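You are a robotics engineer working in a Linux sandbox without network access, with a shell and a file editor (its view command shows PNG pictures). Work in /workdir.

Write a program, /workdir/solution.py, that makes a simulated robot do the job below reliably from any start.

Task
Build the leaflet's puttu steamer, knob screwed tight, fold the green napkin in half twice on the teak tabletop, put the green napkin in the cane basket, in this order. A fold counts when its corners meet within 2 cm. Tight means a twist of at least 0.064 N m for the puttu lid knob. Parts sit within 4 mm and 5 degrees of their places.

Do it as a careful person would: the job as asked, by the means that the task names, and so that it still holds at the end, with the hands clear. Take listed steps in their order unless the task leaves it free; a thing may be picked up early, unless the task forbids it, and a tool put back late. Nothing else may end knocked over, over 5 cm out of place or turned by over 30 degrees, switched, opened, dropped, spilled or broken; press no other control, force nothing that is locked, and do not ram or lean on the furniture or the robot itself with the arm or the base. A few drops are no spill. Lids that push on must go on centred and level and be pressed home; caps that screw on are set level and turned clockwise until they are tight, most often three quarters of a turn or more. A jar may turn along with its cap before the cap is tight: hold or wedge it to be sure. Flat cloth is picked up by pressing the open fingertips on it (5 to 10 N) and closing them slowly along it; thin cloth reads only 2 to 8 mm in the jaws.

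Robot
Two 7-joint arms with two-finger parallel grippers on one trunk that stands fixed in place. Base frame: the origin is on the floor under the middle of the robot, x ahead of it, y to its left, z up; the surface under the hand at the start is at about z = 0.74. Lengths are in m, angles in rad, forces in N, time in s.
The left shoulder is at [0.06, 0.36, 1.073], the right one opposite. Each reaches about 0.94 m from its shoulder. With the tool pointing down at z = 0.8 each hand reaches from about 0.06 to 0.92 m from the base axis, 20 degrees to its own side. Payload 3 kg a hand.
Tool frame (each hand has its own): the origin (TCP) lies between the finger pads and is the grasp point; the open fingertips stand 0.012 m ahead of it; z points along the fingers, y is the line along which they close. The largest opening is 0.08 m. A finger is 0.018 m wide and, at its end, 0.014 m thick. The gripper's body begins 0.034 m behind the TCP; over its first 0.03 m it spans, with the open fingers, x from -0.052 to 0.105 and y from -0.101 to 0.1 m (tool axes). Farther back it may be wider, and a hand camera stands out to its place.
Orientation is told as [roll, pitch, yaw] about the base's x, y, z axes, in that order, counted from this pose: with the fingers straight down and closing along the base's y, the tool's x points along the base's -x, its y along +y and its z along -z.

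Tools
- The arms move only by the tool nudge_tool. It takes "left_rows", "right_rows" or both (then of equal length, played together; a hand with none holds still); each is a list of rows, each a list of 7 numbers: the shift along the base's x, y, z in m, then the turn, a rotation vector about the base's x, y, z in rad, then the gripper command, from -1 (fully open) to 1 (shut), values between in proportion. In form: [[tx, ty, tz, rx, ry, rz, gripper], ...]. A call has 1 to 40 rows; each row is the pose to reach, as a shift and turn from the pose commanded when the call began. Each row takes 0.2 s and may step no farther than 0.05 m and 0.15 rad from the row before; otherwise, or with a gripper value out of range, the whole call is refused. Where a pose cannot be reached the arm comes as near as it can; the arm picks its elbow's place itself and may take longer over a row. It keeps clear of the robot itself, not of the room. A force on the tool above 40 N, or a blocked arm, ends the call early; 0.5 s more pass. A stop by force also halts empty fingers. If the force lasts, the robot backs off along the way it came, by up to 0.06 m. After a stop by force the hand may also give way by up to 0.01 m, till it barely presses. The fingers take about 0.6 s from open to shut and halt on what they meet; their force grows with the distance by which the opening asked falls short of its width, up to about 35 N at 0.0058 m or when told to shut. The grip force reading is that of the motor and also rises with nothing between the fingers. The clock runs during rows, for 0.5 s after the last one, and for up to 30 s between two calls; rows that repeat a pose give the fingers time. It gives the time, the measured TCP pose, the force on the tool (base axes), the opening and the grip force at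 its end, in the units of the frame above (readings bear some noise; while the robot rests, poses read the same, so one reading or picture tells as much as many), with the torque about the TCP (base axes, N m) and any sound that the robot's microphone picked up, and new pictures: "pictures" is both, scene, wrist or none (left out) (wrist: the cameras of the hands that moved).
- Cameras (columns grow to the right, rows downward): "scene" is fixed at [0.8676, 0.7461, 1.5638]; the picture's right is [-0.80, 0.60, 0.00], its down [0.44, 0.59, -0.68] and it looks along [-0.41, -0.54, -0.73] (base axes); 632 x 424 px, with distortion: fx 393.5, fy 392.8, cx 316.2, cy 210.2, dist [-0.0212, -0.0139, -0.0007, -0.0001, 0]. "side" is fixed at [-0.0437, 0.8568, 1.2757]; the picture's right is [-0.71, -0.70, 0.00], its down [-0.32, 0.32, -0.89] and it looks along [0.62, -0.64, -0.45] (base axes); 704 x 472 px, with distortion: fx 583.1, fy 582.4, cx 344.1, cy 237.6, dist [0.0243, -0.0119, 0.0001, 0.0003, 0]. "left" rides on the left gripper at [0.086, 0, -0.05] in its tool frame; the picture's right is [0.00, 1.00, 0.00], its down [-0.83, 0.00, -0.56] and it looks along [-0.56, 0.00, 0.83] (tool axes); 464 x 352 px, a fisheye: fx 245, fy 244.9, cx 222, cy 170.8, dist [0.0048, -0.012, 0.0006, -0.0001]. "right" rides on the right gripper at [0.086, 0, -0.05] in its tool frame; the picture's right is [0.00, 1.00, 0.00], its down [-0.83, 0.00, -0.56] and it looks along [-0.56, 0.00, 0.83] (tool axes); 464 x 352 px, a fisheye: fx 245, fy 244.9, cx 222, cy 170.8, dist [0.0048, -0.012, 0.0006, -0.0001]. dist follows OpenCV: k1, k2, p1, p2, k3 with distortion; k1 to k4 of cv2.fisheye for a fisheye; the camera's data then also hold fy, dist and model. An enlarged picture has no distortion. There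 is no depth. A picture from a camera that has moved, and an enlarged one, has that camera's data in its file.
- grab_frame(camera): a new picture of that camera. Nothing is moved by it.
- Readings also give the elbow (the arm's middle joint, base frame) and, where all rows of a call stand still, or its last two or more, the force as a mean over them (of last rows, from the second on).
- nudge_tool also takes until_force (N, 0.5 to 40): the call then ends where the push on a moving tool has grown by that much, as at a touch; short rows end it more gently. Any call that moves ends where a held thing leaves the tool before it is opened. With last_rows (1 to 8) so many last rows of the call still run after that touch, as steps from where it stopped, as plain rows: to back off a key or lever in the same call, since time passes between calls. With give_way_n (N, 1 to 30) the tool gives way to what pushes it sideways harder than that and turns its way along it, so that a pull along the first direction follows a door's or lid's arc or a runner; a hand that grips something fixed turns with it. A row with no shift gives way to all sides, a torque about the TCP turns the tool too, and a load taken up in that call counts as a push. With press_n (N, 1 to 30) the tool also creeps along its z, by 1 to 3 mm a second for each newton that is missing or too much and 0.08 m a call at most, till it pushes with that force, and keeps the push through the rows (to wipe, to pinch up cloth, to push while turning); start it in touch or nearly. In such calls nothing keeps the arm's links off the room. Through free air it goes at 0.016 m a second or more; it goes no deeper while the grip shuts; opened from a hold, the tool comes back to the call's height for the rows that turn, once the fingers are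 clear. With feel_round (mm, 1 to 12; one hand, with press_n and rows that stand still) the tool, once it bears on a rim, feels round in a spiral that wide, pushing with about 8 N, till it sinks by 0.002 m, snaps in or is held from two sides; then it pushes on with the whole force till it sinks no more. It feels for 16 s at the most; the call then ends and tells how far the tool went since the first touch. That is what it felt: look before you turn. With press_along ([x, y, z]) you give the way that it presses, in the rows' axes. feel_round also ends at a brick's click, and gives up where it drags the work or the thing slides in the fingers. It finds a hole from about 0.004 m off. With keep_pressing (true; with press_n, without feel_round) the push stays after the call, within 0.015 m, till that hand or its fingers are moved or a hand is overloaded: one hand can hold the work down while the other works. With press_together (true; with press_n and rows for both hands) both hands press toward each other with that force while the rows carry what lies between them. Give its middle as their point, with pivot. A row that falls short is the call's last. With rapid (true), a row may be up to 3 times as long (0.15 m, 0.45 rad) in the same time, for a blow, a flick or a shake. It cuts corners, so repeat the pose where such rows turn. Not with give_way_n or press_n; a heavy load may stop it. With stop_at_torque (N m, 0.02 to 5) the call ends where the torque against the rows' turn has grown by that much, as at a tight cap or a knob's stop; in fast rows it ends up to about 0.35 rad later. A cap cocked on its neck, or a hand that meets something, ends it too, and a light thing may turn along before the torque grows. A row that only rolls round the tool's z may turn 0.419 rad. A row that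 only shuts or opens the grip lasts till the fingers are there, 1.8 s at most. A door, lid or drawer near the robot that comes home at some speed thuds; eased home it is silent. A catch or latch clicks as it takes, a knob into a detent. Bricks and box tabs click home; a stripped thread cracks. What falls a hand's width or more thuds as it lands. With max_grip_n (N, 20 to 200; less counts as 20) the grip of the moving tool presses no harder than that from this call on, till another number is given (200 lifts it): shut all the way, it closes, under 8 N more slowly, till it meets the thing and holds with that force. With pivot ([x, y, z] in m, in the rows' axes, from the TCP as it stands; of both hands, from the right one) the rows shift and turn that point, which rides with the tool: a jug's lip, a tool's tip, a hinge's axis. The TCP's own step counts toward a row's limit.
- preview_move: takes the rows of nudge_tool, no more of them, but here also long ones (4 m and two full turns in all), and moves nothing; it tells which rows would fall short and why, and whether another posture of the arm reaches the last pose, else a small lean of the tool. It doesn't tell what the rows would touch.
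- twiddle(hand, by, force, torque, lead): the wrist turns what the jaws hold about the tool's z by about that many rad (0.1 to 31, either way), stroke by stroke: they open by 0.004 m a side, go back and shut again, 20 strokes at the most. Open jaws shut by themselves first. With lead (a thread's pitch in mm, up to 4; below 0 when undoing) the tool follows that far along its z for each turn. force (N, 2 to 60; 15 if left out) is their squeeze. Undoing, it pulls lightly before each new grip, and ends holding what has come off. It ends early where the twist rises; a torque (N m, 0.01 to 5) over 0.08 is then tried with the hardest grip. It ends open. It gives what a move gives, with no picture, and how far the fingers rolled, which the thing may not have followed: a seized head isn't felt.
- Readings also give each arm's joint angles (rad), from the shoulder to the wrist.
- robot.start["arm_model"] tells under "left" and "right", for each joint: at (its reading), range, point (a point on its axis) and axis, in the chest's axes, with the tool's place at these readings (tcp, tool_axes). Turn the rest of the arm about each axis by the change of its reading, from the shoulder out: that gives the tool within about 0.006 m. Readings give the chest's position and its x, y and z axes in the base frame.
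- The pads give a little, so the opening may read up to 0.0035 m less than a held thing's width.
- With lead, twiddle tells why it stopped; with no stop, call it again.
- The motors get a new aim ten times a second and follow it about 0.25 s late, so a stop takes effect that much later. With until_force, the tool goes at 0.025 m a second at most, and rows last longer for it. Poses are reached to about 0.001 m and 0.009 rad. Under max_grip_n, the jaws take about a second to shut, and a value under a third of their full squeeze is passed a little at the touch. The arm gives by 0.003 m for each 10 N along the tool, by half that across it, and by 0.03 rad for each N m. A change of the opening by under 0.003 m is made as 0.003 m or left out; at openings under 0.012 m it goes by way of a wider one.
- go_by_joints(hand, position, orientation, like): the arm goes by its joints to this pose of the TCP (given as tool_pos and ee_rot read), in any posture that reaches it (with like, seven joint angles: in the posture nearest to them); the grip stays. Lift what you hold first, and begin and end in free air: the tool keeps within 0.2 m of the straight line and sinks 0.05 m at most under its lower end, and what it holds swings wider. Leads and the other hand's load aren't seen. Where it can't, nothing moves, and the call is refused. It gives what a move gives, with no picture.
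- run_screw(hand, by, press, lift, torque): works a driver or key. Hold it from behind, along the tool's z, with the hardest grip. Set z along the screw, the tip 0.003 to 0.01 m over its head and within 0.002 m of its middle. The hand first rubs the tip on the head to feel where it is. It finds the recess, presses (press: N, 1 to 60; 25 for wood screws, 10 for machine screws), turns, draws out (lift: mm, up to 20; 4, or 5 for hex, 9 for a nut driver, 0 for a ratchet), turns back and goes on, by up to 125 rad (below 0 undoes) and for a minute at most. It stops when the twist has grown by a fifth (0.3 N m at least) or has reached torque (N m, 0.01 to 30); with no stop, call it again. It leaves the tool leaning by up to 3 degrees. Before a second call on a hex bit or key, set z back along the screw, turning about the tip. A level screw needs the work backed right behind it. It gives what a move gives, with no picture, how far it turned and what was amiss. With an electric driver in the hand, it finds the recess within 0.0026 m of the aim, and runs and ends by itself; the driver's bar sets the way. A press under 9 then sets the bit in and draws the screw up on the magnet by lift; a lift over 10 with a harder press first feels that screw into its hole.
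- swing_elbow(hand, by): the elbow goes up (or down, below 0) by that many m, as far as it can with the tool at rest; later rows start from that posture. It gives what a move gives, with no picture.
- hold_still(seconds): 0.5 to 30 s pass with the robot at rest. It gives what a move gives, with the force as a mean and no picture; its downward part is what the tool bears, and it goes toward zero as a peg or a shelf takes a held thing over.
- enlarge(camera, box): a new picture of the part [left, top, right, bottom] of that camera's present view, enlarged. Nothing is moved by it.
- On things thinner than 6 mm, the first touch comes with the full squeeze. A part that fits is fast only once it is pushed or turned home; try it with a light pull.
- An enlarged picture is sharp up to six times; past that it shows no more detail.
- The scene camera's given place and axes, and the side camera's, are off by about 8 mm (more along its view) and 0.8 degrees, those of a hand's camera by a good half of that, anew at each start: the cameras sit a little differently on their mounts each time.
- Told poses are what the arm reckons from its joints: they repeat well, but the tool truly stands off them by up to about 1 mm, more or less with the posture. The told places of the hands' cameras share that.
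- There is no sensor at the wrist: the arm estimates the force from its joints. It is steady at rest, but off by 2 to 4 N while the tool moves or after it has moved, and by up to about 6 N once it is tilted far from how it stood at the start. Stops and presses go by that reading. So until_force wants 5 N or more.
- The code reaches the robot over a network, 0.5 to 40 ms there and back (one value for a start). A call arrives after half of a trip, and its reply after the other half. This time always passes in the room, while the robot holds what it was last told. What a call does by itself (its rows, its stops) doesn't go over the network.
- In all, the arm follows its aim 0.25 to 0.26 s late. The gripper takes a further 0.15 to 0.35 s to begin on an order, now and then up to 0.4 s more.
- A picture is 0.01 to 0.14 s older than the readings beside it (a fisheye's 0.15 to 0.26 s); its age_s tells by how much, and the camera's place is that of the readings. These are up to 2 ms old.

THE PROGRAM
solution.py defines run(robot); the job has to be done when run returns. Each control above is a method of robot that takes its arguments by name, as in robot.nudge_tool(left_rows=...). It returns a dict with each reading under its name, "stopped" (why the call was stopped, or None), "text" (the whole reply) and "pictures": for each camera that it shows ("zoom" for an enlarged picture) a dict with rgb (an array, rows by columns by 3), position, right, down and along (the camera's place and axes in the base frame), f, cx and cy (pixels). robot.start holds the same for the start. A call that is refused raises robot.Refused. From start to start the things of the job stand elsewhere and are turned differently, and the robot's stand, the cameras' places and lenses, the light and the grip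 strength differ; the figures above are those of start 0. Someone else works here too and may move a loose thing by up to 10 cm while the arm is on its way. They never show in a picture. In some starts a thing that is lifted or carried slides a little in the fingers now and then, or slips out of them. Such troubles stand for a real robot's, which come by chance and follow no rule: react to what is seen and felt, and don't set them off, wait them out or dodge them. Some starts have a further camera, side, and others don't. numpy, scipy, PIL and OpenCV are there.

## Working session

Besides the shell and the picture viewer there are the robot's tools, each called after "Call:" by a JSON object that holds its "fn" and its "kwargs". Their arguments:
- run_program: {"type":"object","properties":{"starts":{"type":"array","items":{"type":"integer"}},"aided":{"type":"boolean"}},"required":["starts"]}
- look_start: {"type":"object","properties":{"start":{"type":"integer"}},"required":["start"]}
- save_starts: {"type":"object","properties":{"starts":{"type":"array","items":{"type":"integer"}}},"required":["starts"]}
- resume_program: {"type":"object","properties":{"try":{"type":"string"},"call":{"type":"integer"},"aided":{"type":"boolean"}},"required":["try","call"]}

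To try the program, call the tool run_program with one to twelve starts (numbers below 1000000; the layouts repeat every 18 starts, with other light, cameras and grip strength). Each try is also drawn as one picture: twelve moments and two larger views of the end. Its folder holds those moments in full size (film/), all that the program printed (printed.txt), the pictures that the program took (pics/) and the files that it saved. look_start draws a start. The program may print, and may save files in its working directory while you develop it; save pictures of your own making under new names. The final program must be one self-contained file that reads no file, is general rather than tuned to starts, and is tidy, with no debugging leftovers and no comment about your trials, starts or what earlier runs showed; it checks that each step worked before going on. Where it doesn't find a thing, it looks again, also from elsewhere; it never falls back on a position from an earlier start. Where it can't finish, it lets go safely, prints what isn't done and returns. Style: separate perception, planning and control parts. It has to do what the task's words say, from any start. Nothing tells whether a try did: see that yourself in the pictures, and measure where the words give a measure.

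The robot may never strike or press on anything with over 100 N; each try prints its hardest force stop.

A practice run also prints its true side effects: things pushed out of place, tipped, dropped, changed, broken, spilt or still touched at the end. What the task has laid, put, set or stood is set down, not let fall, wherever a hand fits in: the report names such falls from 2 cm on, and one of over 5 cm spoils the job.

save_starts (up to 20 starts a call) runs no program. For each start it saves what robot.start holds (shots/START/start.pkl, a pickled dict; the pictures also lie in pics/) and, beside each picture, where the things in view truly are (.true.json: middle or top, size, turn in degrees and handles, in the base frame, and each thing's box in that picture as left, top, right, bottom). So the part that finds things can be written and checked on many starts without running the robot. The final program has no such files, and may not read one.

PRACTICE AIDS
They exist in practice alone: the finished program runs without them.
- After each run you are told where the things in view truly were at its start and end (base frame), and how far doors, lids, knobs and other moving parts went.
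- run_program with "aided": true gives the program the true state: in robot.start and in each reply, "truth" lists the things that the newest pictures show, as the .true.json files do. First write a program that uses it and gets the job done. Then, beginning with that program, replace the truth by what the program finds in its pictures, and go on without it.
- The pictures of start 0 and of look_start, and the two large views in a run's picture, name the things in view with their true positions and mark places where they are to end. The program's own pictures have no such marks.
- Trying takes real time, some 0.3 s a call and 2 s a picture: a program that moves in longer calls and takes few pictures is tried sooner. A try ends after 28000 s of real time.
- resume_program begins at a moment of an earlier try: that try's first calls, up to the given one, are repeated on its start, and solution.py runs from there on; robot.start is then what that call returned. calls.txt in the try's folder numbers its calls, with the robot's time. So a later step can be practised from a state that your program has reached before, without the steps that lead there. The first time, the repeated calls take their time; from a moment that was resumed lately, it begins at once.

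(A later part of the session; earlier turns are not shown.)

View /workdir/tmp/a.png

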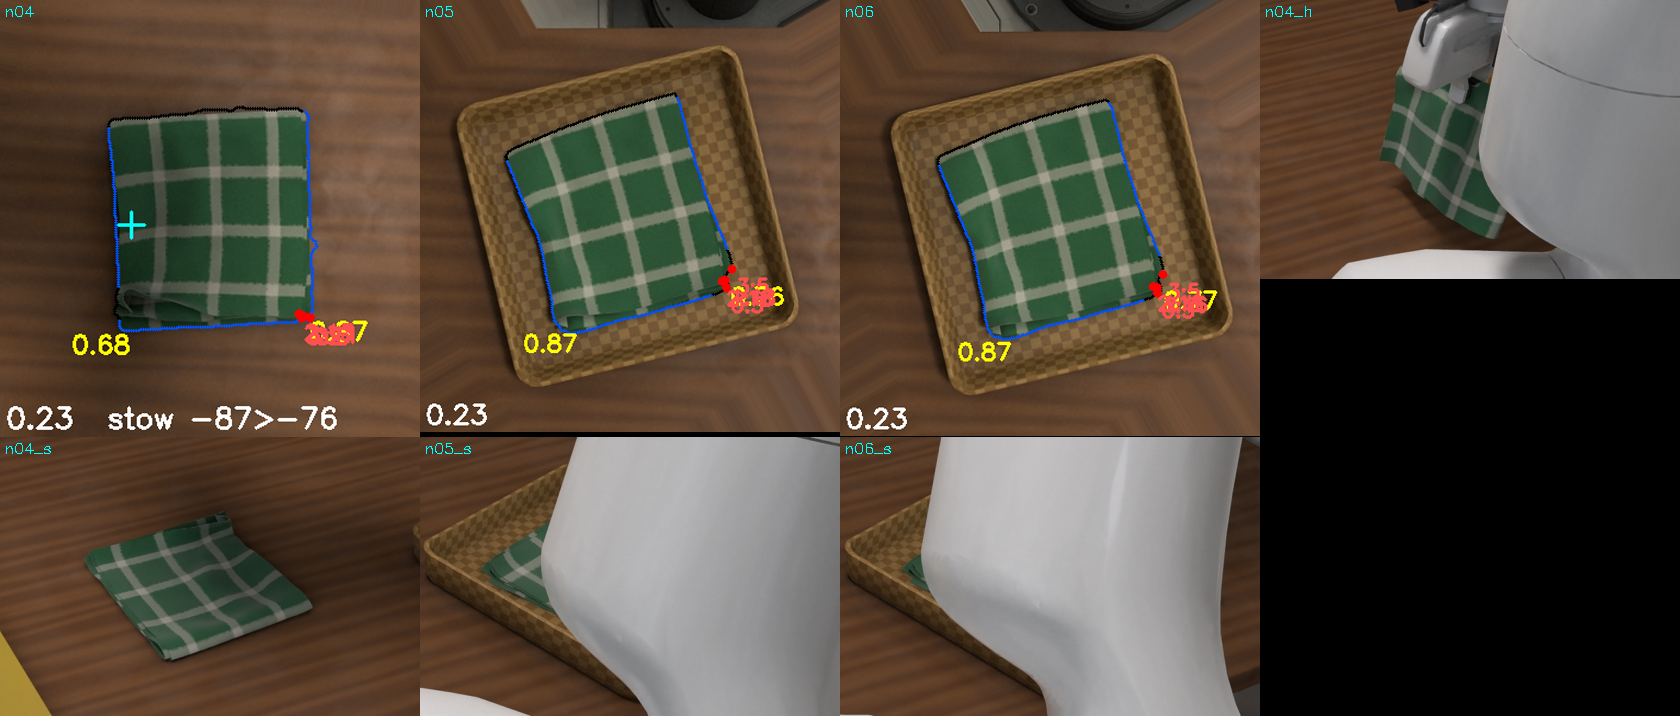

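```bash
cd /workdir
cat src/64_steamer.py src/44_grasps.py
```

```text
# ---------------------------------------------------------------------------
# Control: the steamer
# ---------------------------------------------------------------------------

TOUCH_FORCE = 6
SEAT_TOLERANCE = 0.0035
THREAD_TURNS, THREAD_PITCH = 3, 0.001
ROLL_SPEED = 0.7
MOST_REGRIPS, MOST_MISHAPS = 6, 14


class Builder:
    """Stacks the parts on one upright axis.

    Each part is drawn onto the tool's axis by two grips a quarter turn apart; the height at which it then comes
    to rest on the stack tells whether it is in its seat.
    """

    def __init__(self, pilot):
        self.pilot, self.rig, self.room = pilot, pilot.rig, pilot.room
        self.stack, self.foot, self.grip, self.last_setting = [], None, None, None

    @property
    def tool(self):
        return self.rig.pose(BUILDER)

    @property
    def joints(self):
        return self.rig.joints(BUILDER)

    def locate(self, part):
        return settled(self.room, part, self.pilot.locate(part))

    def is_holding(self):
        width = self.rig.width(BUILDER)
        return self.grip is not None and width > 0.0005 and abs(width - self.grip.width) < (0.0025 if self.grip.part is KNOB else 0.005)

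    def check_hold(self):
        if not self.is_holding():
            raise StepFailed(f"the {self.grip.part.name} is not in the fingers")

    def creep(self, goal):
        """Move slowly to the goal; tells whether a touch ended the move."""
        return bool(self.rig.follow({BUILDER: [goal]}, speed=0.022, until_force=TOUCH_FORCE)["stopped"])

    def press(self, force, rows=4):
        return self.rig.play({BUILDER: [(self.tool, self.rig.opening[BUILDER])] * rows}, press_n=force)

    def close(self, grip):
        self.grip = grip
        self.rig.jaws([BUILDER], grip.asked, grip.asked)
        if not self.is_holding():
            self.rig.jaws([BUILDER], grip.asked, grip.asked)
        self.check_hold()

    def open(self, opening):
        self.rig.jaws([BUILDER], opening, opening)
        self.grip = None

    def withdraw(self):
        """Open the fingers, draw them off and open them wide."""
        if self.grip is not None:
            self.open(self.grip.ready if self.grip.asked else min(self.grip.ready, self.grip.width + 0.014))
        self.rig.follow({BUILDER: [backed(self.tool)]}, speed=0.12)
        self.rig.opening[BUILDER] = FULL_OPENING
        self.rig.follow({BUILDER: [self.pilot.space().lifted(BUILDER, self.tool, self.tool.p[2] + 0.02)]}, speed=0.04)

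    def grasp(self, grip, pose):
        """Bring the fingers round the part that has this pose, and close them."""
        goal = pose @ grip.tool
        self.pilot.travel(BUILDER, backed(goal))
        self.open(grip.ready)
        self.rig.move(BUILDER, backed(goal, 0.04), within=0.001, speed=0.1)
        if self.creep(goal) and norm(self.tool.p - goal.p) > 0.004:
            raise StepFailed(f"the fingers ran into something on the way to the {grip.part.name}")
        self.close(grip)

    def bob(self):
        """Lift the held part off its support and stand it there again, so that it follows the fingers."""
        start = self.tool
        self.rig.follow({BUILDER: [start.raised(0.003), start]}, speed=0.01)

    def grasp_centred(self, first, second, pose):
        self.grasp(first, pose)
        self.bob()
        self.open(first.ready)
        self.rig.move(BUILDER, Pose(self.tool.p, (pose @ second.tool).R), within=0.0006, spin=ROLL_SPEED)
        self.close(second)

    def carry(self, path):
        part = self.grip.part
        try:
            self.rig.move(BUILDER, path[0], speed=0.06)
            self.check_hold()
            self.rig.move(BUILDER, *path[1:], within=0.001, speed=0.16, spin=ROLL_SPEED)
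        finally:
            self.room.parts[part] = self.tool @ self.grip.tool.inverse()
        self.check_hold()

    def lower(self, goal):
        """Lower the held part till it bears; gives the tool's height over the goal."""
        if not self.creep(goal.raised(0.012)):
            self.rig.move(BUILDER, goal.raised(0.011), within=0.0004, speed=0.02)
        for _ in range(2):
            touched = self.rig.follow({BUILDER: [goal.raised(-0.012)]}, speed=0.012, until_force=TOUCH_FORCE)["stopped"]
            if not touched or self.tool.p[2] < goal.p[2] + 0.006:
                break
        if touched:
            self.press(TOUCH_FORCE, 3)
        self.check_hold()
        self.room.parts[self.grip.part] = self.tool @ self.grip.tool.inverse()
        return self.tool.p[2] - goal.p[2]

    def set_down(self, goal, path):
        self.carry(path)
        self.lower(goal)
        self.withdraw()

    def clear_hand(self):
        """After a mishap: set down what is still held, on a free spot or else right below, and take the hand away."""
        if self.is_holding():
            try:
                transfer = plan_setting_down(self.pilot.space([self.grip.part]), self.grip, self.tool)
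                if transfer:
                    return self.set_down(*transfer)
            except StepFailed as trouble:
                print(f"Setting a part down: {trouble}.")
        if self.is_holding():
            self.creep(Pose(at_height(self.tool.p, TABLE), self.tool.R))
        self.withdraw()

    def relocate(self, part, pose, spots=None):
        grip, transfer = plan_relocation(self.pilot.space([part]), part, pose, self.joints, spots)
        self.grasp(grip, pose)
        self.set_down(*transfer)

    def take(self, part):
        """End up holding the part upright and on the tool's axis."""
        for _ in range(MOST_REGRIPS):
            pose = self.locate(part)
            grips = stands_firm(self.room, part, pose) and plan_centring(self.pilot.space([part]), part, pose, self.joints)
            if grips:
                return self.grasp_centred(*grips, pose)
            self.relocate(part, pose)
        raise StepFailed(f"the {part.name} could not be stood upright")

    def note_axis(self, point):
        """Take the steamer's axis to run through the point."""
        self.foot = at_height(point, self.room.floor(point))
        for part in self.stack:
            self.room.parts[part] = frame(self.foot + UP * SEAT_HEIGHTS[part], heading(self.room.parts[part].R[:, 0]))

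    def check_stack(self):
        """See how much of the steamer stands, and where."""
        while self.stack:
            top = CUP if self.stack[-1] is SIEVE else self.stack[-1]
            pose = self.pilot.locate(top)
            in_seat = angle_between(pose.axis, UP) < 0.2 and abs(self.room.rise(pose.p) - SEAT_HEIGHTS[top]) < 0.012
            if in_seat and (top is not POT or stands_firm(self.room, POT, pose)):
                return self.note_axis(pose @ (UP * top.body.rims[0, 1]))
            del self.stack[self.stack.index(top):]

    def stand_pot(self):
        self.relocate(POT, self.locate(POT), [building_site(self.pilot.space([POT]))])
        self.stack = [POT]
        self.check_stack()

    def snap_cup(self):
        """Press the cup home, held as it is and then, if need be, with shut fingers on its floor."""
        snapped = "snap" in self.press(30, 7)["text"]
        if not snapped:
            self.press(TOUCH_FORCE)
            self.open(0.0)
            self.creep(self.tool.raised(-0.022))
            snapped = "snap" in self.press(30, 9)["text"]
        self.press(TOUCH_FORCE)
        if not snapped:
            raise StepFailed("the cup did not click onto the nozzle")

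    def roll(self, point, angle, push=None):
        """Turn the tool at a point of the steamer's axis, anticlockwise for an angle above 0; pushing, it keeps its own height."""
        count = int(abs(angle) / 2.6) + 1
        start = heading(-self.tool.R[:, 0])
        for share in np.arange(1, count + 1) / count:
            axes = pointing_down(start + share * angle)
            if push is None:
                self.rig.move(BUILDER, Pose(point, axes), within=0.0012, spin=ROLL_SPEED)
            elif self.rig.follow({BUILDER: [Pose(at_height(point, self.tool.p[2]), axes)]}, spin=ROLL_SPEED, press_n=push)["stopped"]:
                raise StepFailed("the hand was stopped while it turned the knob")

    def screw(self, axis, angle):
        """Turn the held knob down by the angle, stroke by stroke; the push keeps the lid from turning along."""
        arm, grip = self.rig.arms[BUILDER], self.grip
        while angle > 0.05:
            if self.joints[6] - arm.low[6] - 0.3 < min(angle, 1.0):
                point = at_height(axis, self.tool.p[2])
                self.open(grip.width + 0.012)
                self.rig.move(BUILDER, self.tool.raised(0.003))
                self.roll(point, min(arm.high[6] - 0.3 - self.joints[6], angle))
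                self.close(grip)
            stroke = min(self.joints[6] - arm.low[6] - 0.3, angle)
            angle -= stroke
            self.roll(axis, -stroke, 15 if angle < 2 else 8)

    def tighten_knob(self, axis):
        """Screw the knob down till the cup turns along, which under the push takes well over the twist asked for."""
        grip, start = self.grip, self.tool.p[2]
        self.screw(axis, 2 * np.pi * THREAD_TURNS + 1.0)
        for _ in range(3):
            end, before = self.tool, self.room.parts[CUP]
            self.withdraw()
            views = self.pilot.look_round(np.array([before @ (UP * 0.05)]), 0.11, (0.24, 0.28), (1.0, 0.85, 1.15), 2)
            self.room.parts[CUP] = with_handle(CUP, before, views)
            if angle_between(self.room.parts[CUP].R[:, 0], before.R[:, 0]) > 0.3:
                return
            self.grasp(grip, Pose(at_height(axis, end.p[2]), end.R) @ grip.tool.inverse())
            self.screw(axis, 4.0)
        sunk = start - self.tool.p[2]
        self.withdraw()
        if sunk < 0.7 * THREAD_TURNS * THREAD_PITCH:
            raise StepFailed("the knob does not screw down")

    def seat(self, goal):
        """Lower the held part into its seat, feeling round for it if the part comes to rest on a rim."""
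        height = self.lower(goal)
        if SEAT_TOLERANCE < height < 0.012:
            self.rig.play({BUILDER: [(self.tool, self.grip.asked)] * 3}, press_n=8, feel_round=4)
            self.press(TOUCH_FORCE, 3)
            height = self.tool.p[2] - goal.p[2]
            self.note_axis(self.tool.p)
        self.check_hold()
        if abs(height) > SEAT_TOLERANCE:
            raise StepFailed(f"the {self.grip.part.name} came to rest {1000 * height:.0f} mm off the height of its seat")

    def add(self, part):
        self.take(part)
        goals = settings(self.grip, self.foot + UP * (SEAT_HEIGHTS[part] + {CUP: 0.001, KNOB: THREAD_TURNS * THREAD_PITCH}.get(part, 0.0)))
        space = self.pilot.space([part])
        transfer = part is KNOB and plan_transfer(space, self.grip, self.tool, [Pose(goals[0].p, self.last_setting.R)])
        transfer = transfer or plan_transfer(space, self.grip, self.tool, goals)
        if not transfer:
            raise StepFailed(f"there is no way to carry the {part.name} to the steamer")
        self.last_setting, path = transfer
        self.carry(path)
        self.seat(self.last_setting)
        if part is KNOB:
            self.tighten_knob(self.tool.p)
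        else:
            if part is CUP:
                self.snap_cup()
            self.withdraw()
        self.stack.append(part)

    def recover(self, part):
        """Get the part off the steamer, and see how much of that still stands."""
        self.clear_hand()
        pose = self.pilot.locate(part)
        if self.room.rise(pose.p) > 0.06:
            self.relocate(part, pose)
        self.check_stack()

    def build(self):
        mishaps, troubled = 0, None
        while len(self.stack) < len(PARTS):
            part = troubled or PARTS[len(self.stack)]
            try:
                if troubled:
                    self.recover(part)
                    troubled = None
                elif part is POT:
                    self.stand_pot()
                else:
                    self.add(part)
            except StepFailed as trouble:
                print(f"Building the steamer: {trouble}.")
                mishaps, troubled = mishaps + 1, part
                if mishaps > MOST_MISHAPS:
                    self.clear_hand()
                    raise


# ---------------------------------------------------------------------------
# Planning: gripping and carrying the steamer's parts
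# ---------------------------------------------------------------------------

BUILDER = LOOKER
STANDOFF = 0.06
SETTING_PITCHES = (-0.4, 0.68)
SEAT_HEIGHTS = {POT: 0.0, NOZZLE: 0.091, CUP: 0.117, SIEVE: 0.140, LID: 0.173, KNOB: 0.203}


@dataclass(frozen=True, eq=False)
class Grip:
    """A way to hold a part.

    `straight` is the tool's pose in the part's frame before it is pitched about the line on which the pads bear,
    which lies `depth` ahead of the TCP. The openings are those to come with, to ask for, and then to expect.
    """
    part: Part
    straight: Pose
    ready: float
    asked: float
    width: float
    depth: float = 0.006
    pitch: float = 0.0

    @property
    def tool(self):
        R = turn(vec(0, self.pitch, 0))
        return self.straight @ Pose((UP - R @ UP) * self.depth, R)

    @property
    def leftover_tilt(self):
        """How far from upright the part is when it is set down, since the gripper must stay off the table."""
        return abs(self.pitch - np.clip(self.pitch, *SETTING_PITCHES))

    def turned(self, yaw, pitch=0.0):
        return replace(self, straight=frame(np.zeros(3), yaw) @ self.straight, pitch=pitch)


def axial_grip(part, height, *openings):
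    return Grip(part, Pose(UP * height, FINGERS_DOWN), *openings)


AXIAL_GRIPS = {grip.part: grip for grip in (
    axial_grip(POT, 0.096, 0.018, FULL_OPENING, 0.038), axial_grip(NOZZLE, 0.040, 0.042, 0.0, 0.017),
    axial_grip(CUP, 0.050, 0.024, FULL_OPENING, 0.039), axial_grip(SIEVE, 0.028, 0.036, 0.0, 0.0123),
    axial_grip(LID, 0.0355, 0.038, 0.0, 0.0145), axial_grip(KNOB, 0.018, 0.046, 0.0, 0.0224, 0.0085))}
RIM_GRIPS = [Grip(CUP, Pose(vec(0.0415, 0, 0.058), turn(vec(0, 0.23, 0)) @ pointing_down(side * np.pi / 2)), 0.026, 0.0, 0.003, 0.003) for side in (-1, 1)]
MOST_PITCH = {POT: 0.2, NOZZLE: 0.4, CUP: 0.4, SIEVE: 0.4, LID: 0.2, KNOB: np.pi}


def backed(pose, distance=STANDOFF):
    return pose.shifted(-distance * pose.axis)


def all_grips(part):
    steps = int(MOST_PITCH[part] / 0.1 + 0.5)
    grips = [AXIAL_GRIPS[part].turned(yaw, 0.1 * step) for yaw in ALL_ROUND for step in range(-steps, steps + 1)]
    if part is CUP:
        grips += [grip.turned(yaw, pitch) for grip in RIM_GRIPS for yaw in ALL_ROUND[3:-2] for pitch in (-0.4, -0.2, 0, 0.2, 0.4, 0.6)]
    return grips


def grasp_ease(space, poses, opening):
    """The ease of tool poses that are reached and left along the fingers, and the joint angles at them."""
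    ease, joints = space.lone_ease(BUILDER, poses, opening)
    far_ease, far_joints = space.lone_ease(BUILDER, [backed(pose) for pose in poses], opening)
    return np.where(np.abs(joints - far_joints).max(axis=1) < 1, np.minimum(ease, far_ease), -1.0), joints


def ranked_grips(space, part, pose, joints):
    """The grips by which the part, lying anyhow, can be taken; first those that let it be set down nearest to upright."""
    grips = [grip for grip in all_grips(part) if (pose @ grip.tool).axis[2] < -0.45]
    if not grips:
        return []
    tools = [pose @ grip.tool for grip in grips]
    ease, angles = grasp_ease(space, tools, max(grip.ready for grip in grips))
    merit = ease - 0.03 * np.abs(angles - joints).max(axis=1)
    for i in np.flatnonzero(ease > 0):
        fingertips = tools[i] @ np.array(list(itertools.product((-0.009, 0.009), (grips[i].ready / 2 + 0.014) * np.linspace(-1, 1, 5), [FINGERTIP])))
        room = min((fingertips[:, 2] - space.room.floor(fingertips)).min() + 0.001,
                   hand_clearance([grips[i].tool], hand_boxes(grips[i].ready)[4:], part.surface)[0] - 0.002)
        merit[i] += min(room / 0.006, 1) - 5 * grips[i].leftover_tilt - 0.8 * abs(grips[i].pitch) if room > 0 else -np.inf
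    return [grips[i] for i in np.argsort(-merit) if ease[i] > 0 and np.isfinite(merit[i])]


def stands_firm(room, part, pose):
    """Whether the part stands upright and well clear of the board's edge."""
    clear = room.on_board(pose.p, -0.012) or not room.on_board(pose.p, part.body.profile[0, 0] + 0.006)
    return clear and angle_between(pose.axis, UP) < 0.3 and abs(room.rise(pose.p)) < 0.01 and room.is_open_table(pose.p, 0.02)


def settled(room, part, pose):
    """The pose as seen, made exactly upright on the floor if the part stands firm."""
    if not stands_firm(room, part, pose):
        return pose
    rim = pose @ (UP * part.body.rims[0, 1])
    return frame(at_height(rim, room.floor(pose.p)), heading(pose.R[:, 0]))


def plan_centring(space, part, pose, joints):
    """Two grips a quarter turn apart, which between them draw the upright part onto the tool's axis; None without room."""
    grips = [AXIAL_GRIPS[part].turned(yaw) for yaw in ALL_ROUND]
    ease, angles = grasp_ease(space, [pose @ grip.tool for grip in grips], grips[0].ready)
    arcs = [(first + way * np.arange(7)) % len(grips) for first in range(len(grips)) for way in (1, -1)]
    arcs = [arc for arc in arcs if ease[arc].min() > 0.15 and np.abs(np.diff(angles[arc], axis=0)).max() < 1]
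    if not arcs:
        return None
    arc = max(arcs, key=lambda arc: ease[arc].min() - 0.1 * np.abs(angles[arc[0]] - joints).max())
    return grips[arc[0]], grips[arc[-1]]


def level_spots(space, part):
    """Free, level spots for the part on and about the board, with a merit for each and its distance from other things."""
    room = space.room
    x, y = (grid.ravel() for grid in np.meshgrid(room.front + np.arange(0.1, 0.36, 0.01), room.board.p[1] + np.arange(-0.16, 0.34, 0.01)))
    spots = np.c_[x, y, np.zeros(len(x))]
    spots[:, 2] = room.floor(spots)
    reach = norm((spots - space.arms[BUILDER].shoulder)[:, :2])
    apart = cKDTree(np.r_[space.points, room.napkin][:, :2]).query(spots[:, :2])[0]
    margin = max(part.radius, 0.05)
    even = room.on_board(spots, -margin) | ~room.on_board(spots, margin + 0.008)
    merit = np.min([(apart - part.radius - 0.008) / (0.14 - 1.2 * part.radius), (reach - 0.33) / 0.08, (0.72 - reach) / 0.1, np.ones(len(spots))], axis=0)
    usable = even & room.is_open_table(spots, 0.09) & (merit > 0)
    if not usable.any():
        raise StepFailed(f"there is no free place for the {part.name}")
    return spots[usable], merit[usable], apart[usable]


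def building_site(space):
    """A spot for the steamer that leaves room to take each part and, later, to fold the napkin."""
    spots, merit, apart = level_spots(space, POT)
    return spots[np.argmax(merit + 3 * (spots[:, 1] - space.room.board.p[1]).clip(None, 0.2) + apart)]


def free_spots(space, part, near):
    """A few good spots for the part, well apart from each other."""
    spots, merit, _ = level_spots(space, part)
    chosen = []
    for spot in spots[np.argsort(norm(spots - near) - merit)]:
        if len(chosen) < 3 and all(norm(spot - earlier) > 0.06 for earlier in chosen):
            chosen.append(spot)
    return chosen


def settings(grip, spot):
    """The tool poses that set the held part down on the spot, as upright as may be."""
    tools = [frame(np.zeros(3), yaw) @ replace(grip, pitch=np.clip(grip.pitch, *SETTING_PITCHES)).tool for yaw in ALL_ROUND]
    parts = [tool @ grip.tool.inverse() for tool in tools]
    lowest = (parts[0] @ grip.part.surface)[:, 2].min()
    return [tool.shifted(spot - at_height(part @ (UP * grip.part.height / 2), lowest)) for tool, part in zip(tools, parts)]


def carrying_path(space, grip, start, goal, sweep, extra):
    """Up from the start, across and round by sweep, and down to over the goal, with extra height over what is needed."""
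    unswept = Pose(goal.p, turn(-UP * sweep) @ goal.R)
    count = int(max(abs(sweep) / 0.4, norm(turn_vector(unswept.R @ start.R.T)) / 0.3, norm(level(goal.p - start.p)) / 0.08)) + 1
    poses = [start.blend(unswept, share).nudged(np.r_[0, 0, 0, UP * sweep * share]) for share in np.linspace(0, 1, count + 1)]
    cargo = np.concatenate([(grip.tool.inverse() @ grip.part.surface) @ pose.R.T for pose in poses])
    off_track = cKDTree(np.linspace(start.p, goal.p, 40)[:, :2]).query(space.points[:, :2])[0]
    under_cargo, under_hand = (space.points[off_track < reach, 2].max(initial=TABLE + BOARD.size[2]) for reach in (norm(cargo[:, :2]).max() + 0.02, 0.125))
    height = extra + max(under_cargo - cargo[:, 2].min() + 0.022, under_hand - 0.012, start.p[2] + 0.03, goal.p[2] + 0.03)
    path = [space.lifted(BUILDER, pose, height) for pose in poses]
    return [space.lifted(BUILDER, start, start.p[2] + 0.025), *path, goal.raised(min(height - goal.p[2], 0.07))]


def plan_transfer(space, grip, start, goals):
    """The easiest of the goals for the tool, and the path by which to carry the held part to over it; None if there is none."""
    arm = space.arms[BUILDER]
    ease, joints = grasp_ease(space, goals, grip.width)
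    sweeps = arm.yaw(joints) - arm.yaw(arm.solve([start])[0])
    ranked = [i for i in np.argsort(0.25 * np.abs(sweeps) - ease) if ease[i] > 0]
    for extra, i in itertools.product((0.0, 0.06), ranked[:14]):
        path = carrying_path(space, grip, start, goals[i], sweeps[i], extra)
        if space.path_ease({BUILDER: path}, grip.width) > 0:
            return goals[i], path
    return None


def plan_setting_down(space, grip, start, spots=None):
    """The transfer of the held part to one of the spots, or to a free one near by."""
    spots = free_spots(space, grip.part, start.p) if spots is None else spots
    return next(filter(None, (plan_transfer(space, grip, start, settings(grip, spot)) for spot in spots)), None)


def plan_relocation(space, part, pose, joints, spots=None):
    """A grip, and the transfer with it, that stand the part on a level spot as upright as may be."""
    for grip in ranked_grips(space, part, pose, joints)[:12]:
        transfer = plan_setting_down(space, grip, pose @ grip.tool, spots)
        if transfer:
            return grip, transfer
    raise StepFailed(f"the hand has no room to take the {part.name}")
```

```bash
cd /workdir && sed -n 60,146p src/20_shapes.py; sed -n 108,277p src/24_room.py; grep -v "^   screw\|^  on\|survey" runs/045_start138/log.txt | cut -c1-190 | sed -n 1,60p | tail -28
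```

```text
    @property
    def height(self):
        return self.body.profile[-1, 1]

    @property
    def radius(self):
        return self.body.profile[:, 0].max()

    @property
    def solids(self):
        return [(Pose(np.zeros(3), np.eye(3)), self.body)] + [(HANDLE_FRAME, self.handle)] * (self.handle is not None)

    def surface(self):
        return np.concatenate([place @ solid.surface for place, solid in self.solids])

    def contains(self, points, margin=0.0):
        return np.any([solid.contains(place.inverse() @ points, margin) for place, solid in self.solids], axis=0)

    def hides(self, points, eye):
        rays = points[:, None] + unit(eye - points)[:, None] * np.geomspace(0.002, 0.16, 24)[:, None]
        return self.contains(rays, -0.0006).any(axis=1)

    def contour(self, eye):
        pieces = [(place @ points, tangents @ place.R.T) for place, solid in self.solids
                  for points, tangents in [solid.contour(place.inverse() @ eye)]]
        points, tangents = map(np.concatenate, zip(*pieces))
        shown = ~self.hides(points, eye)
        return points[shown], tangents[shown]

    def contrast(self, steps):
        return np.hypot(0.5 * steps[..., BRIGHTNESS], steps[..., WARMTH])


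@dataclass(frozen=True, eq=False)
class Slab:
    """A yellowish box on the table, with its origin in the middle of its underside."""
    name: str
    size: np.ndarray

    @property
    def corners(self):
        return np.array([(1, 1, 2), (-1, 1, 2), (-1, -1, 2), (1, -1, 2), (1, 1, 2)]) * self.size / 2

    def covers(self, points, margin=0.0):
        return (np.abs(points[..., :2]) < self.size[:2] / 2 + margin).all(axis=-1)

    def contour(self, eye):
        """The upper edges of the sides that face away from the eye."""
        points, tangents = subdivided(self.corners, 0.008)
        straight = norm(points[:, None] - self.corners).min(axis=1) > 0.03
        shown = straight & ((np.cross(tangents, UP) * (eye - points)).sum(axis=1) < 0)
        return points[shown], tangents[shown]

    def contrast(self, steps):
        return np.maximum(2 * steps[..., YELLOWNESS] - 2 * np.abs(steps[..., WARMTH]), 0)


def millimetres(*rows):
    return np.array(rows, dtype=float) / 1000


def turned(profile, rims, is_vessel=False):
    return Turned(millimetres(*profile), millimetres(*rims), is_vessel)


HANDLE_FRAME = Pose(vec(0, 0, 0.048), turn(vec(0, np.pi / 2, 0)))
POT = Part("pot", turned([(48, 0), (56.5, 10), (57.5, 45), (52, 58), (35.5, 78), (35.5, 98)], [(35.3, 98)], True), np.radians(90))
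NOZZLE = Part("nozzle", turned([(32, 0), (32, 8), (40, 8), (40, 10), (9, 22), (9, 41), (5, 44)], [(40, 10), (4.5, 44)]),
              np.radians(136))
CUP = Part("cup", turned([(22, 0), (22, 2), (13.8, 8.5), (13.8, 16), (24, 18), (36.5, 34), (43, 62)], [(42.7, 62), (22, 1)], True),
           np.radians(68), turned([(7, 45), (7, 92)], [(7, 92)]))
SIEVE = Part("sieve", turned([(21, 0), (21, 3), (4.5, 3), (4.5, 12), (6.5, 12), (6.5, 28)], [(21, 3), (6, 28)]), np.radians(120))
LID = Part("lid", turned([(37.5, 0), (37.5, 6), (45, 6), (45, 9), (36, 14.5), (20, 20.5), (7.2, 22), (7.2, 30), (2.5, 30), (2.5, 40)],
                         [(45, 9), (7.2, 30)]), np.radians(144))
KNOB = Part("knob", turned([(10, 0), (11.7, 3), (11.7, 16), (9.2, 19)], [(9.2, 19), (10, 0), (11.7, 16), (11.7, 3)]), np.radians(90))
PARTS = (POT, NOZZLE, CUP, SIEVE, LID, KNOB)

TABLE = 0.74
BOARD = Slab("board", vec(0.34, 0.26, 0.01))
BASKET = Slab("basket", vec(0.25, 0.25, 0.035))
BASKET_FLOOR = 0.005
LEAFLET_WIDTH, LEAFLET_DEPTH, LEAFLET_HEIGHT = 0.42, 0.193, 0.265
TABLE_DEPTH, SHELF_SETBACK, SHELF_UNDERSIDE = 0.78, 0.52, 1.35




def find_room(view):
    plan = whole_table(view)
    top = largest_patch(plan.morph(plan.seen & (plan.warmth > 0.8 * LEAST_WARMTH), cv2.MORPH_OPEN, 0.01))
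    if top.mean() < 0.1:
        raise StepFailed("the table is not in sight")
    columns = top.sum(axis=0) * plan.step > 0.1
    front = plan.low[0] + plan.step * np.percentile(top.argmax(axis=0)[columns], 30)
    ends = tuple(plan.grid[0, columns, 1][[0, -1]])
    return Room(front, ends, find_board(view), find_basket(view), find_leaflet(plan, front, ends))


# ---------------------------------------------------------------------------
# Perception: finding the steamer's parts
# ---------------------------------------------------------------------------

GOOD_MATCH, LEAST_MATCH = 0.5, 0.33


def greyness(view, known):
    """How grey each pixel is, as against the warm wood and board; half of it where one of the known point clouds shows."""
    weight = np.ones(view.rgb.shape[:2], np.float32)
    for points in known:
        cv2.fillConvexPoly(weight, cv2.convexHull(view.project(points).clip(-9999, 9999).astype(np.int32)), 0.5)
    return weight * np.clip((LEAST_WARMTH + 0.1 - view.colours[..., WARMTH]) / 0.2, 0, 1) * (view.colours[..., YELLOWNESS] < 0.25)


class Shades:
    """Tells how grey places look in some views."""

    def __init__(self, views, room, others):
        known = [at @ part.body.surface for part, at in others if room.rise(at.p) < 0.05]
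        known += [room.napkin] * (len(room.napkin) > 0) + ([] if room.leaflet is None else [room.leaflet_points()])
        self.views, self.greys, self.others = views, [greyness(view, known) for view in views], others
        x, y = np.meshgrid(np.arange(room.front, room.front + 0.65, 0.004), np.arange(*room.ends, 0.004))
        spots = np.c_[x.ravel(), y.ravel(), np.zeros(x.size)]
        spots = spots[room.is_open_table(spots)]
        self.spots = spots + np.outer(room.floor(spots), UP)
        self.grey_spots = functools.cache(self.grey_spots)

    def mean(self, pixels):
        """The mean greyness of rows of pixels, given for each view, and the number of views that see them."""
        seen = np.array([view.sees(at) for view, at in zip(self.views, pixels)])
        values = np.array([sample(grey, at) for grey, at in zip(self.greys, pixels)])
        return (values * seen).sum(axis=(0, 2)) / (seen.sum(axis=(0, 2)) + 0.1), seen.mean(axis=2).sum(axis=0)

    def of(self, points):
        return self.mean([view.project(points) for view in self.views])

    def around(self, points, radius):
        """The mean greyness of circles round the points that face the cameras."""
        circle = ring(radius, 0, 16)[:, :2]
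        return self.mean([view.project(points)[:, None] + view.pixels_per_metre(points)[:, None, None] * circle for view in self.views])[0]

    def grey_spots(self, rise):
        """The places, so far over the floor and outside the other parts, that look grey."""
        centres = self.spots + UP * rise
        grey, seen = self.of(centres[:, None])
        centres = centres[(grey > 0.45) & (seen > len(self.views) / 2)]
        for part, at in self.others:
            centres = centres[~part.contains(at.inverse() @ centres, 0.008)]
        return centres


def tipped(tilt, count):
    return [turn(toward(angle) * tilt) for angle in np.arange(count) * 2 * np.pi / count]


def likely_poses(part, shades, turns, count, base=0.0):
    """The poses with these turns, resting so far over the floor, at which the part's main rim best parts grey from warm colour."""
    radius, height = part.body.rims[0]
    found = []
    for R in turns:
        centres = shades.grey_spots(round(base + (R @ (UP * height))[2] - (part.body.surface @ R.T)[:, 2].min(), 3))
        inner, outer = (shades.of(centres[:, None] + ring(r, 0, 16) @ R.T)[0] for r in (radius - 0.004, radius + 0.005))
        found += [(inner[i] - 0.7 * outer[i], centres[i], R) for i in np.argsort(0.7 * outer - inner)[:200]]
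    chosen = []
    for _, centre, R in sorted(found, key=lambda entry: -entry[0]):
        if all(norm(centre - pose @ (UP * height)) > radius / 2 or angle_between(R[:, 2], pose.axis) > 0.4 for pose in chosen):
            chosen.append(Pose(centre - R @ (UP * height), R))
        if len(chosen) == count:
            break
    return chosen


def likely_knobs(shades, room):
    """The knob at the one small grey blob that stands free, turned in all the ways that it can rest there."""
    centres = shades.grey_spots(0.011)
    marks = shades.around(centres, 0.004) / 2 + shades.around(centres, 0.009) / 2 - shades.around(centres, 0.019)
    for part, at in shades.others:
        marks -= np.mean([part.hides(at.inverse() @ centres, at.inverse() @ view.told.p) for view in shades.views], axis=0)
    if not len(marks) or marks.max() < 0.5:
        return []
    centre = centres[(marks > marks.max() - 0.1) & (norm(centres - centres[np.argmax(marks)]) < 0.012)].mean(axis=0)
    turns = [np.eye(3), *tipped(np.pi / 2, 16)[:8], *tipped(0.6, 6) * room.near_board_edge(centre, 0.016)]
    return [Pose(centre - R @ (UP * KNOB.height / 2), R) for R in turns]


def with_handle(part, pose, views):
    """The pose turned about the part's axis to where its handle is, a dark bar between lighter things."""
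    if part.handle is None:
        return pose
    poses = [pose @ Pose(np.zeros(3), turn(UP * angle)) for angle in np.arange(120) * np.pi / 60]
    rods = np.array([at @ HANDLE_FRAME @ np.outer(np.linspace(0.052, 0.088, 8), UP) for at in poses])
    darkness = []
    for view in views:
        pixels = view.project(rods)
        colours = sample(view.colours, pixels)
        shade = colours[..., BRIGHTNESS] + 2 * colours[..., WARMTH].clip(0, LEAST_WARMTH + 0.2)
        darkness.append(((np.median(shade) - shade) * view.sees(pixels)).mean(axis=1))
    ridge = darkness - np.maximum(np.roll(darkness, 5, axis=1), np.roll(darkness, -5, axis=1))
    return poses[np.argmax((darkness + 3 * ridge.clip(0)).mean(axis=0))]


def refine(part, pose, views, others=()):
    """The pose that fits the pictures best near the given one, and how well it fits."""
    bare = replace(part, handle=None)
    spread = LEVEL if part is KNOB and abs(pose.axis[2] - round(pose.axis[2])) < 0.01 else FREE
    pose = fit({bare: pose}, views, ROUGH[2 * (part is KNOB):], spread, others)[bare]
    pose = fit({part: with_handle(part, pose, views)}, views, FINE, spread, others)[part]
    if part is KNOB:
        return pose, np.mean([agreement(part, fit({part: pose}, [view], FINE[1:], NUDGE, others)[part], [view], others) for view in views])
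    return pose, agreement(part, pose, views, others)


def guesses(part, shades, room):
    """Groups of poses that the part may have, the likelier groups first."""
    if part is KNOB:
        yield likely_knobs(shades, room)
        return
    if part in room.parts:
        known = room.parts[part]
        yield [known]
        if room.rise(known.p) > 0.05:
            yield likely_poses(part, shades, [np.eye(3)], 3, room.rise(known.p))
    yield likely_poses(part, shades, [np.eye(3)], 3) + likely_poses(part, shades, tipped(0.3, 8), 2)
    yield likely_poses(part, shades, [turn(vec(np.pi, 0, 0)), *tipped(part.side_tilt, 20)], 24)


def find_part(part, views, room):
    """The part's pose, or None where the views do not show it."""
    others = [(known, pose) for known, pose in room.parts.items() if known is not part]
    best, best_match = None, LEAST_MATCH * (part is not KNOB)
    for group in guesses(part, Shades(views, room, others), room):
        for guess in group:
            pose, match = refine(part, guess, views, others)
            lowest, expected = ((at @ part.surface)[:, 2].min() for at in (pose, guess))
            if match > best_match and lowest > TABLE - 0.008 and abs(lowest - expected) < 0.018:
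                best, best_match = pose, match
        if best_match > GOOD_MATCH:
            break
    return best


def right_way_up(knob, views):
    """The knob's pose with the hole in its foot; None where no view faces either of its ends."""
    ends = (knob, knob @ Pose(UP * KNOB.height, turn(vec(np.pi, 0, 0))))
    facing = np.array([[unit(end.p - view.told.p) @ end.axis for view in views] for end in ends])
    if facing.max() < 0.6:
        return None
    shown = np.argmax(facing.max(axis=1))
    middles = np.array(list(itertools.product(*[np.linspace(-0.002, 0.002, 5)] * 2, [0])))
    darkest = []
    for view in itertools.compress(views, facing[shown] >= 0.6):
        hole, face = (sample(view.colours[..., BRIGHTNESS], view.project(ends[shown] @ (middles[:, None] + ring(r, 0, 16)))) for r in (0.0015, 0.005))
        darkest.append((np.percentile(face, 30, axis=1) - hole.mean(axis=1)).max())
    return ends[shown if np.mean(darkest) > 0.12 else 1 - shown]


   inspect v22-23 #168 t273.4 cup err [-0.3 -1.3  0.3] tilt 2/0 true [0.5, 0.712, 0.888] -120.0
   inspect v24-25 #177 t285.4 sieve err [ 1.8 -0.5 -0.6] tilt 120/121 true [0.529, 0.212, 0.752] 77.0
PRINT Building the steamer: the hand has no room to take the sieve.
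   inspect v26-27 #187 t299.5 sieve err [ 1.8 -0.6  0.2] tilt 120/121 true [0.529, 0.212, 0.752] 77.0
   inspect v28-29 #194 t309.9 cup err [ 0.5 -1.2  0.1] tilt 2/0 true [0.5, 0.712, 0.888] -120.0
   inspect v30-31 #203 t321.9 sieve err [ 2.4 -0.7  3.6] tilt 121/121 true [0.529, 0.212, 0.752] 77.0
PRINT Building the steamer: the hand has no room to take the sieve.
   inspect v32-33 #213 t333.9 sieve err [ 2.5 -0.5  4. ] tilt 121/121 true [0.529, 0.212, 0.752] 77.0
   inspect v34-35 #220 t345.9 cup err [ 1.4 -1.7 -0.9] tilt 1/0 true [0.5, 0.712, 0.888] -120.0
   inspect v36-37 #229 t357.8 sieve err [ 1.8 -0.6  0. ] tilt 119/121 true [0.529, 0.212, 0.752] 77.0
PRINT Building the steamer: the hand has no room to take the sieve.
   inspect v38-39 #239 t370.1 sieve err [ 1.7 -0.4  0.2] tilt 118/121 true [0.529, 0.212, 0.752] 77.0
   inspect v40-41 #246 t380.6 cup err [ 0.4 -1.1 -0. ] tilt 2/0 true [0.5, 0.712, 0.888] -120.0
   inspect v42-43 #255 t392.7 sieve err [1.2 0.1 1.7] tilt 119/121 true [0.529, 0.212, 0.752] 77.0
PRINT Building the steamer: the hand has no room to take the sieve.
   inspect v44-45 #265 t406.3 sieve err [1.3 0.2 1.8] tilt 119/121 true [0.529, 0.212, 0.752] 77.0
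   inspect v46-47 #272 t418.1 cup err [ 0.9 -1.6  0.4] tilt 2/0 true [0.5, 0.712, 0.888] -120.0
   inspect v48-49 #281 t430.2 sieve err [ 1.7 -0.5 -0.3] tilt 118/121 true [0.529, 0.212, 0.752] 77.0
PRINT Building the steamer: the hand has no room to take the sieve.
   inspect v50-51 #291 t443.8 sieve err [ 1.9 -0.7 -0.6] tilt 119/121 true [0.529, 0.212, 0.752] 77.0
   inspect v52-53 #298 t457.2 cup err [ 0.3 -1.3 -0.2] tilt 2/0 true [0.5, 0.712, 0.888] -120.0
   inspect v54-55 #307 t469.1 sieve err [ 1.7 -1.3  3.6] tilt 120/121 true [0.529, 0.212, 0.752] 77.0
PRINT Building the steamer: the hand has no room to take the sieve.
   inspect v56-57 #317 t482.7 sieve err [ 1.8 -1.2  3.9] tilt 120/121 true [0.529, 0.212, 0.752] 77.0
   inspect v58-59 #324 t495.8 cup err [ 1.1 -1.4  0.5] tilt 1/0 true [0.5, 0.712, 0.888] -120.0
   inspect v60-61 #333 t507.9 sieve err [1.9 0.1 0.8] tilt 117/121 true [0.529, 0.212, 0.752] 77.0
PRINT Building the steamer: the hand has no room to take the sieve.
   inspect v62-63 #343 t520.0 sieve err [ 1.6 -0.2 -0.7] tilt 117/121 true [0.529, 0.212, 0.752] 77.0
```

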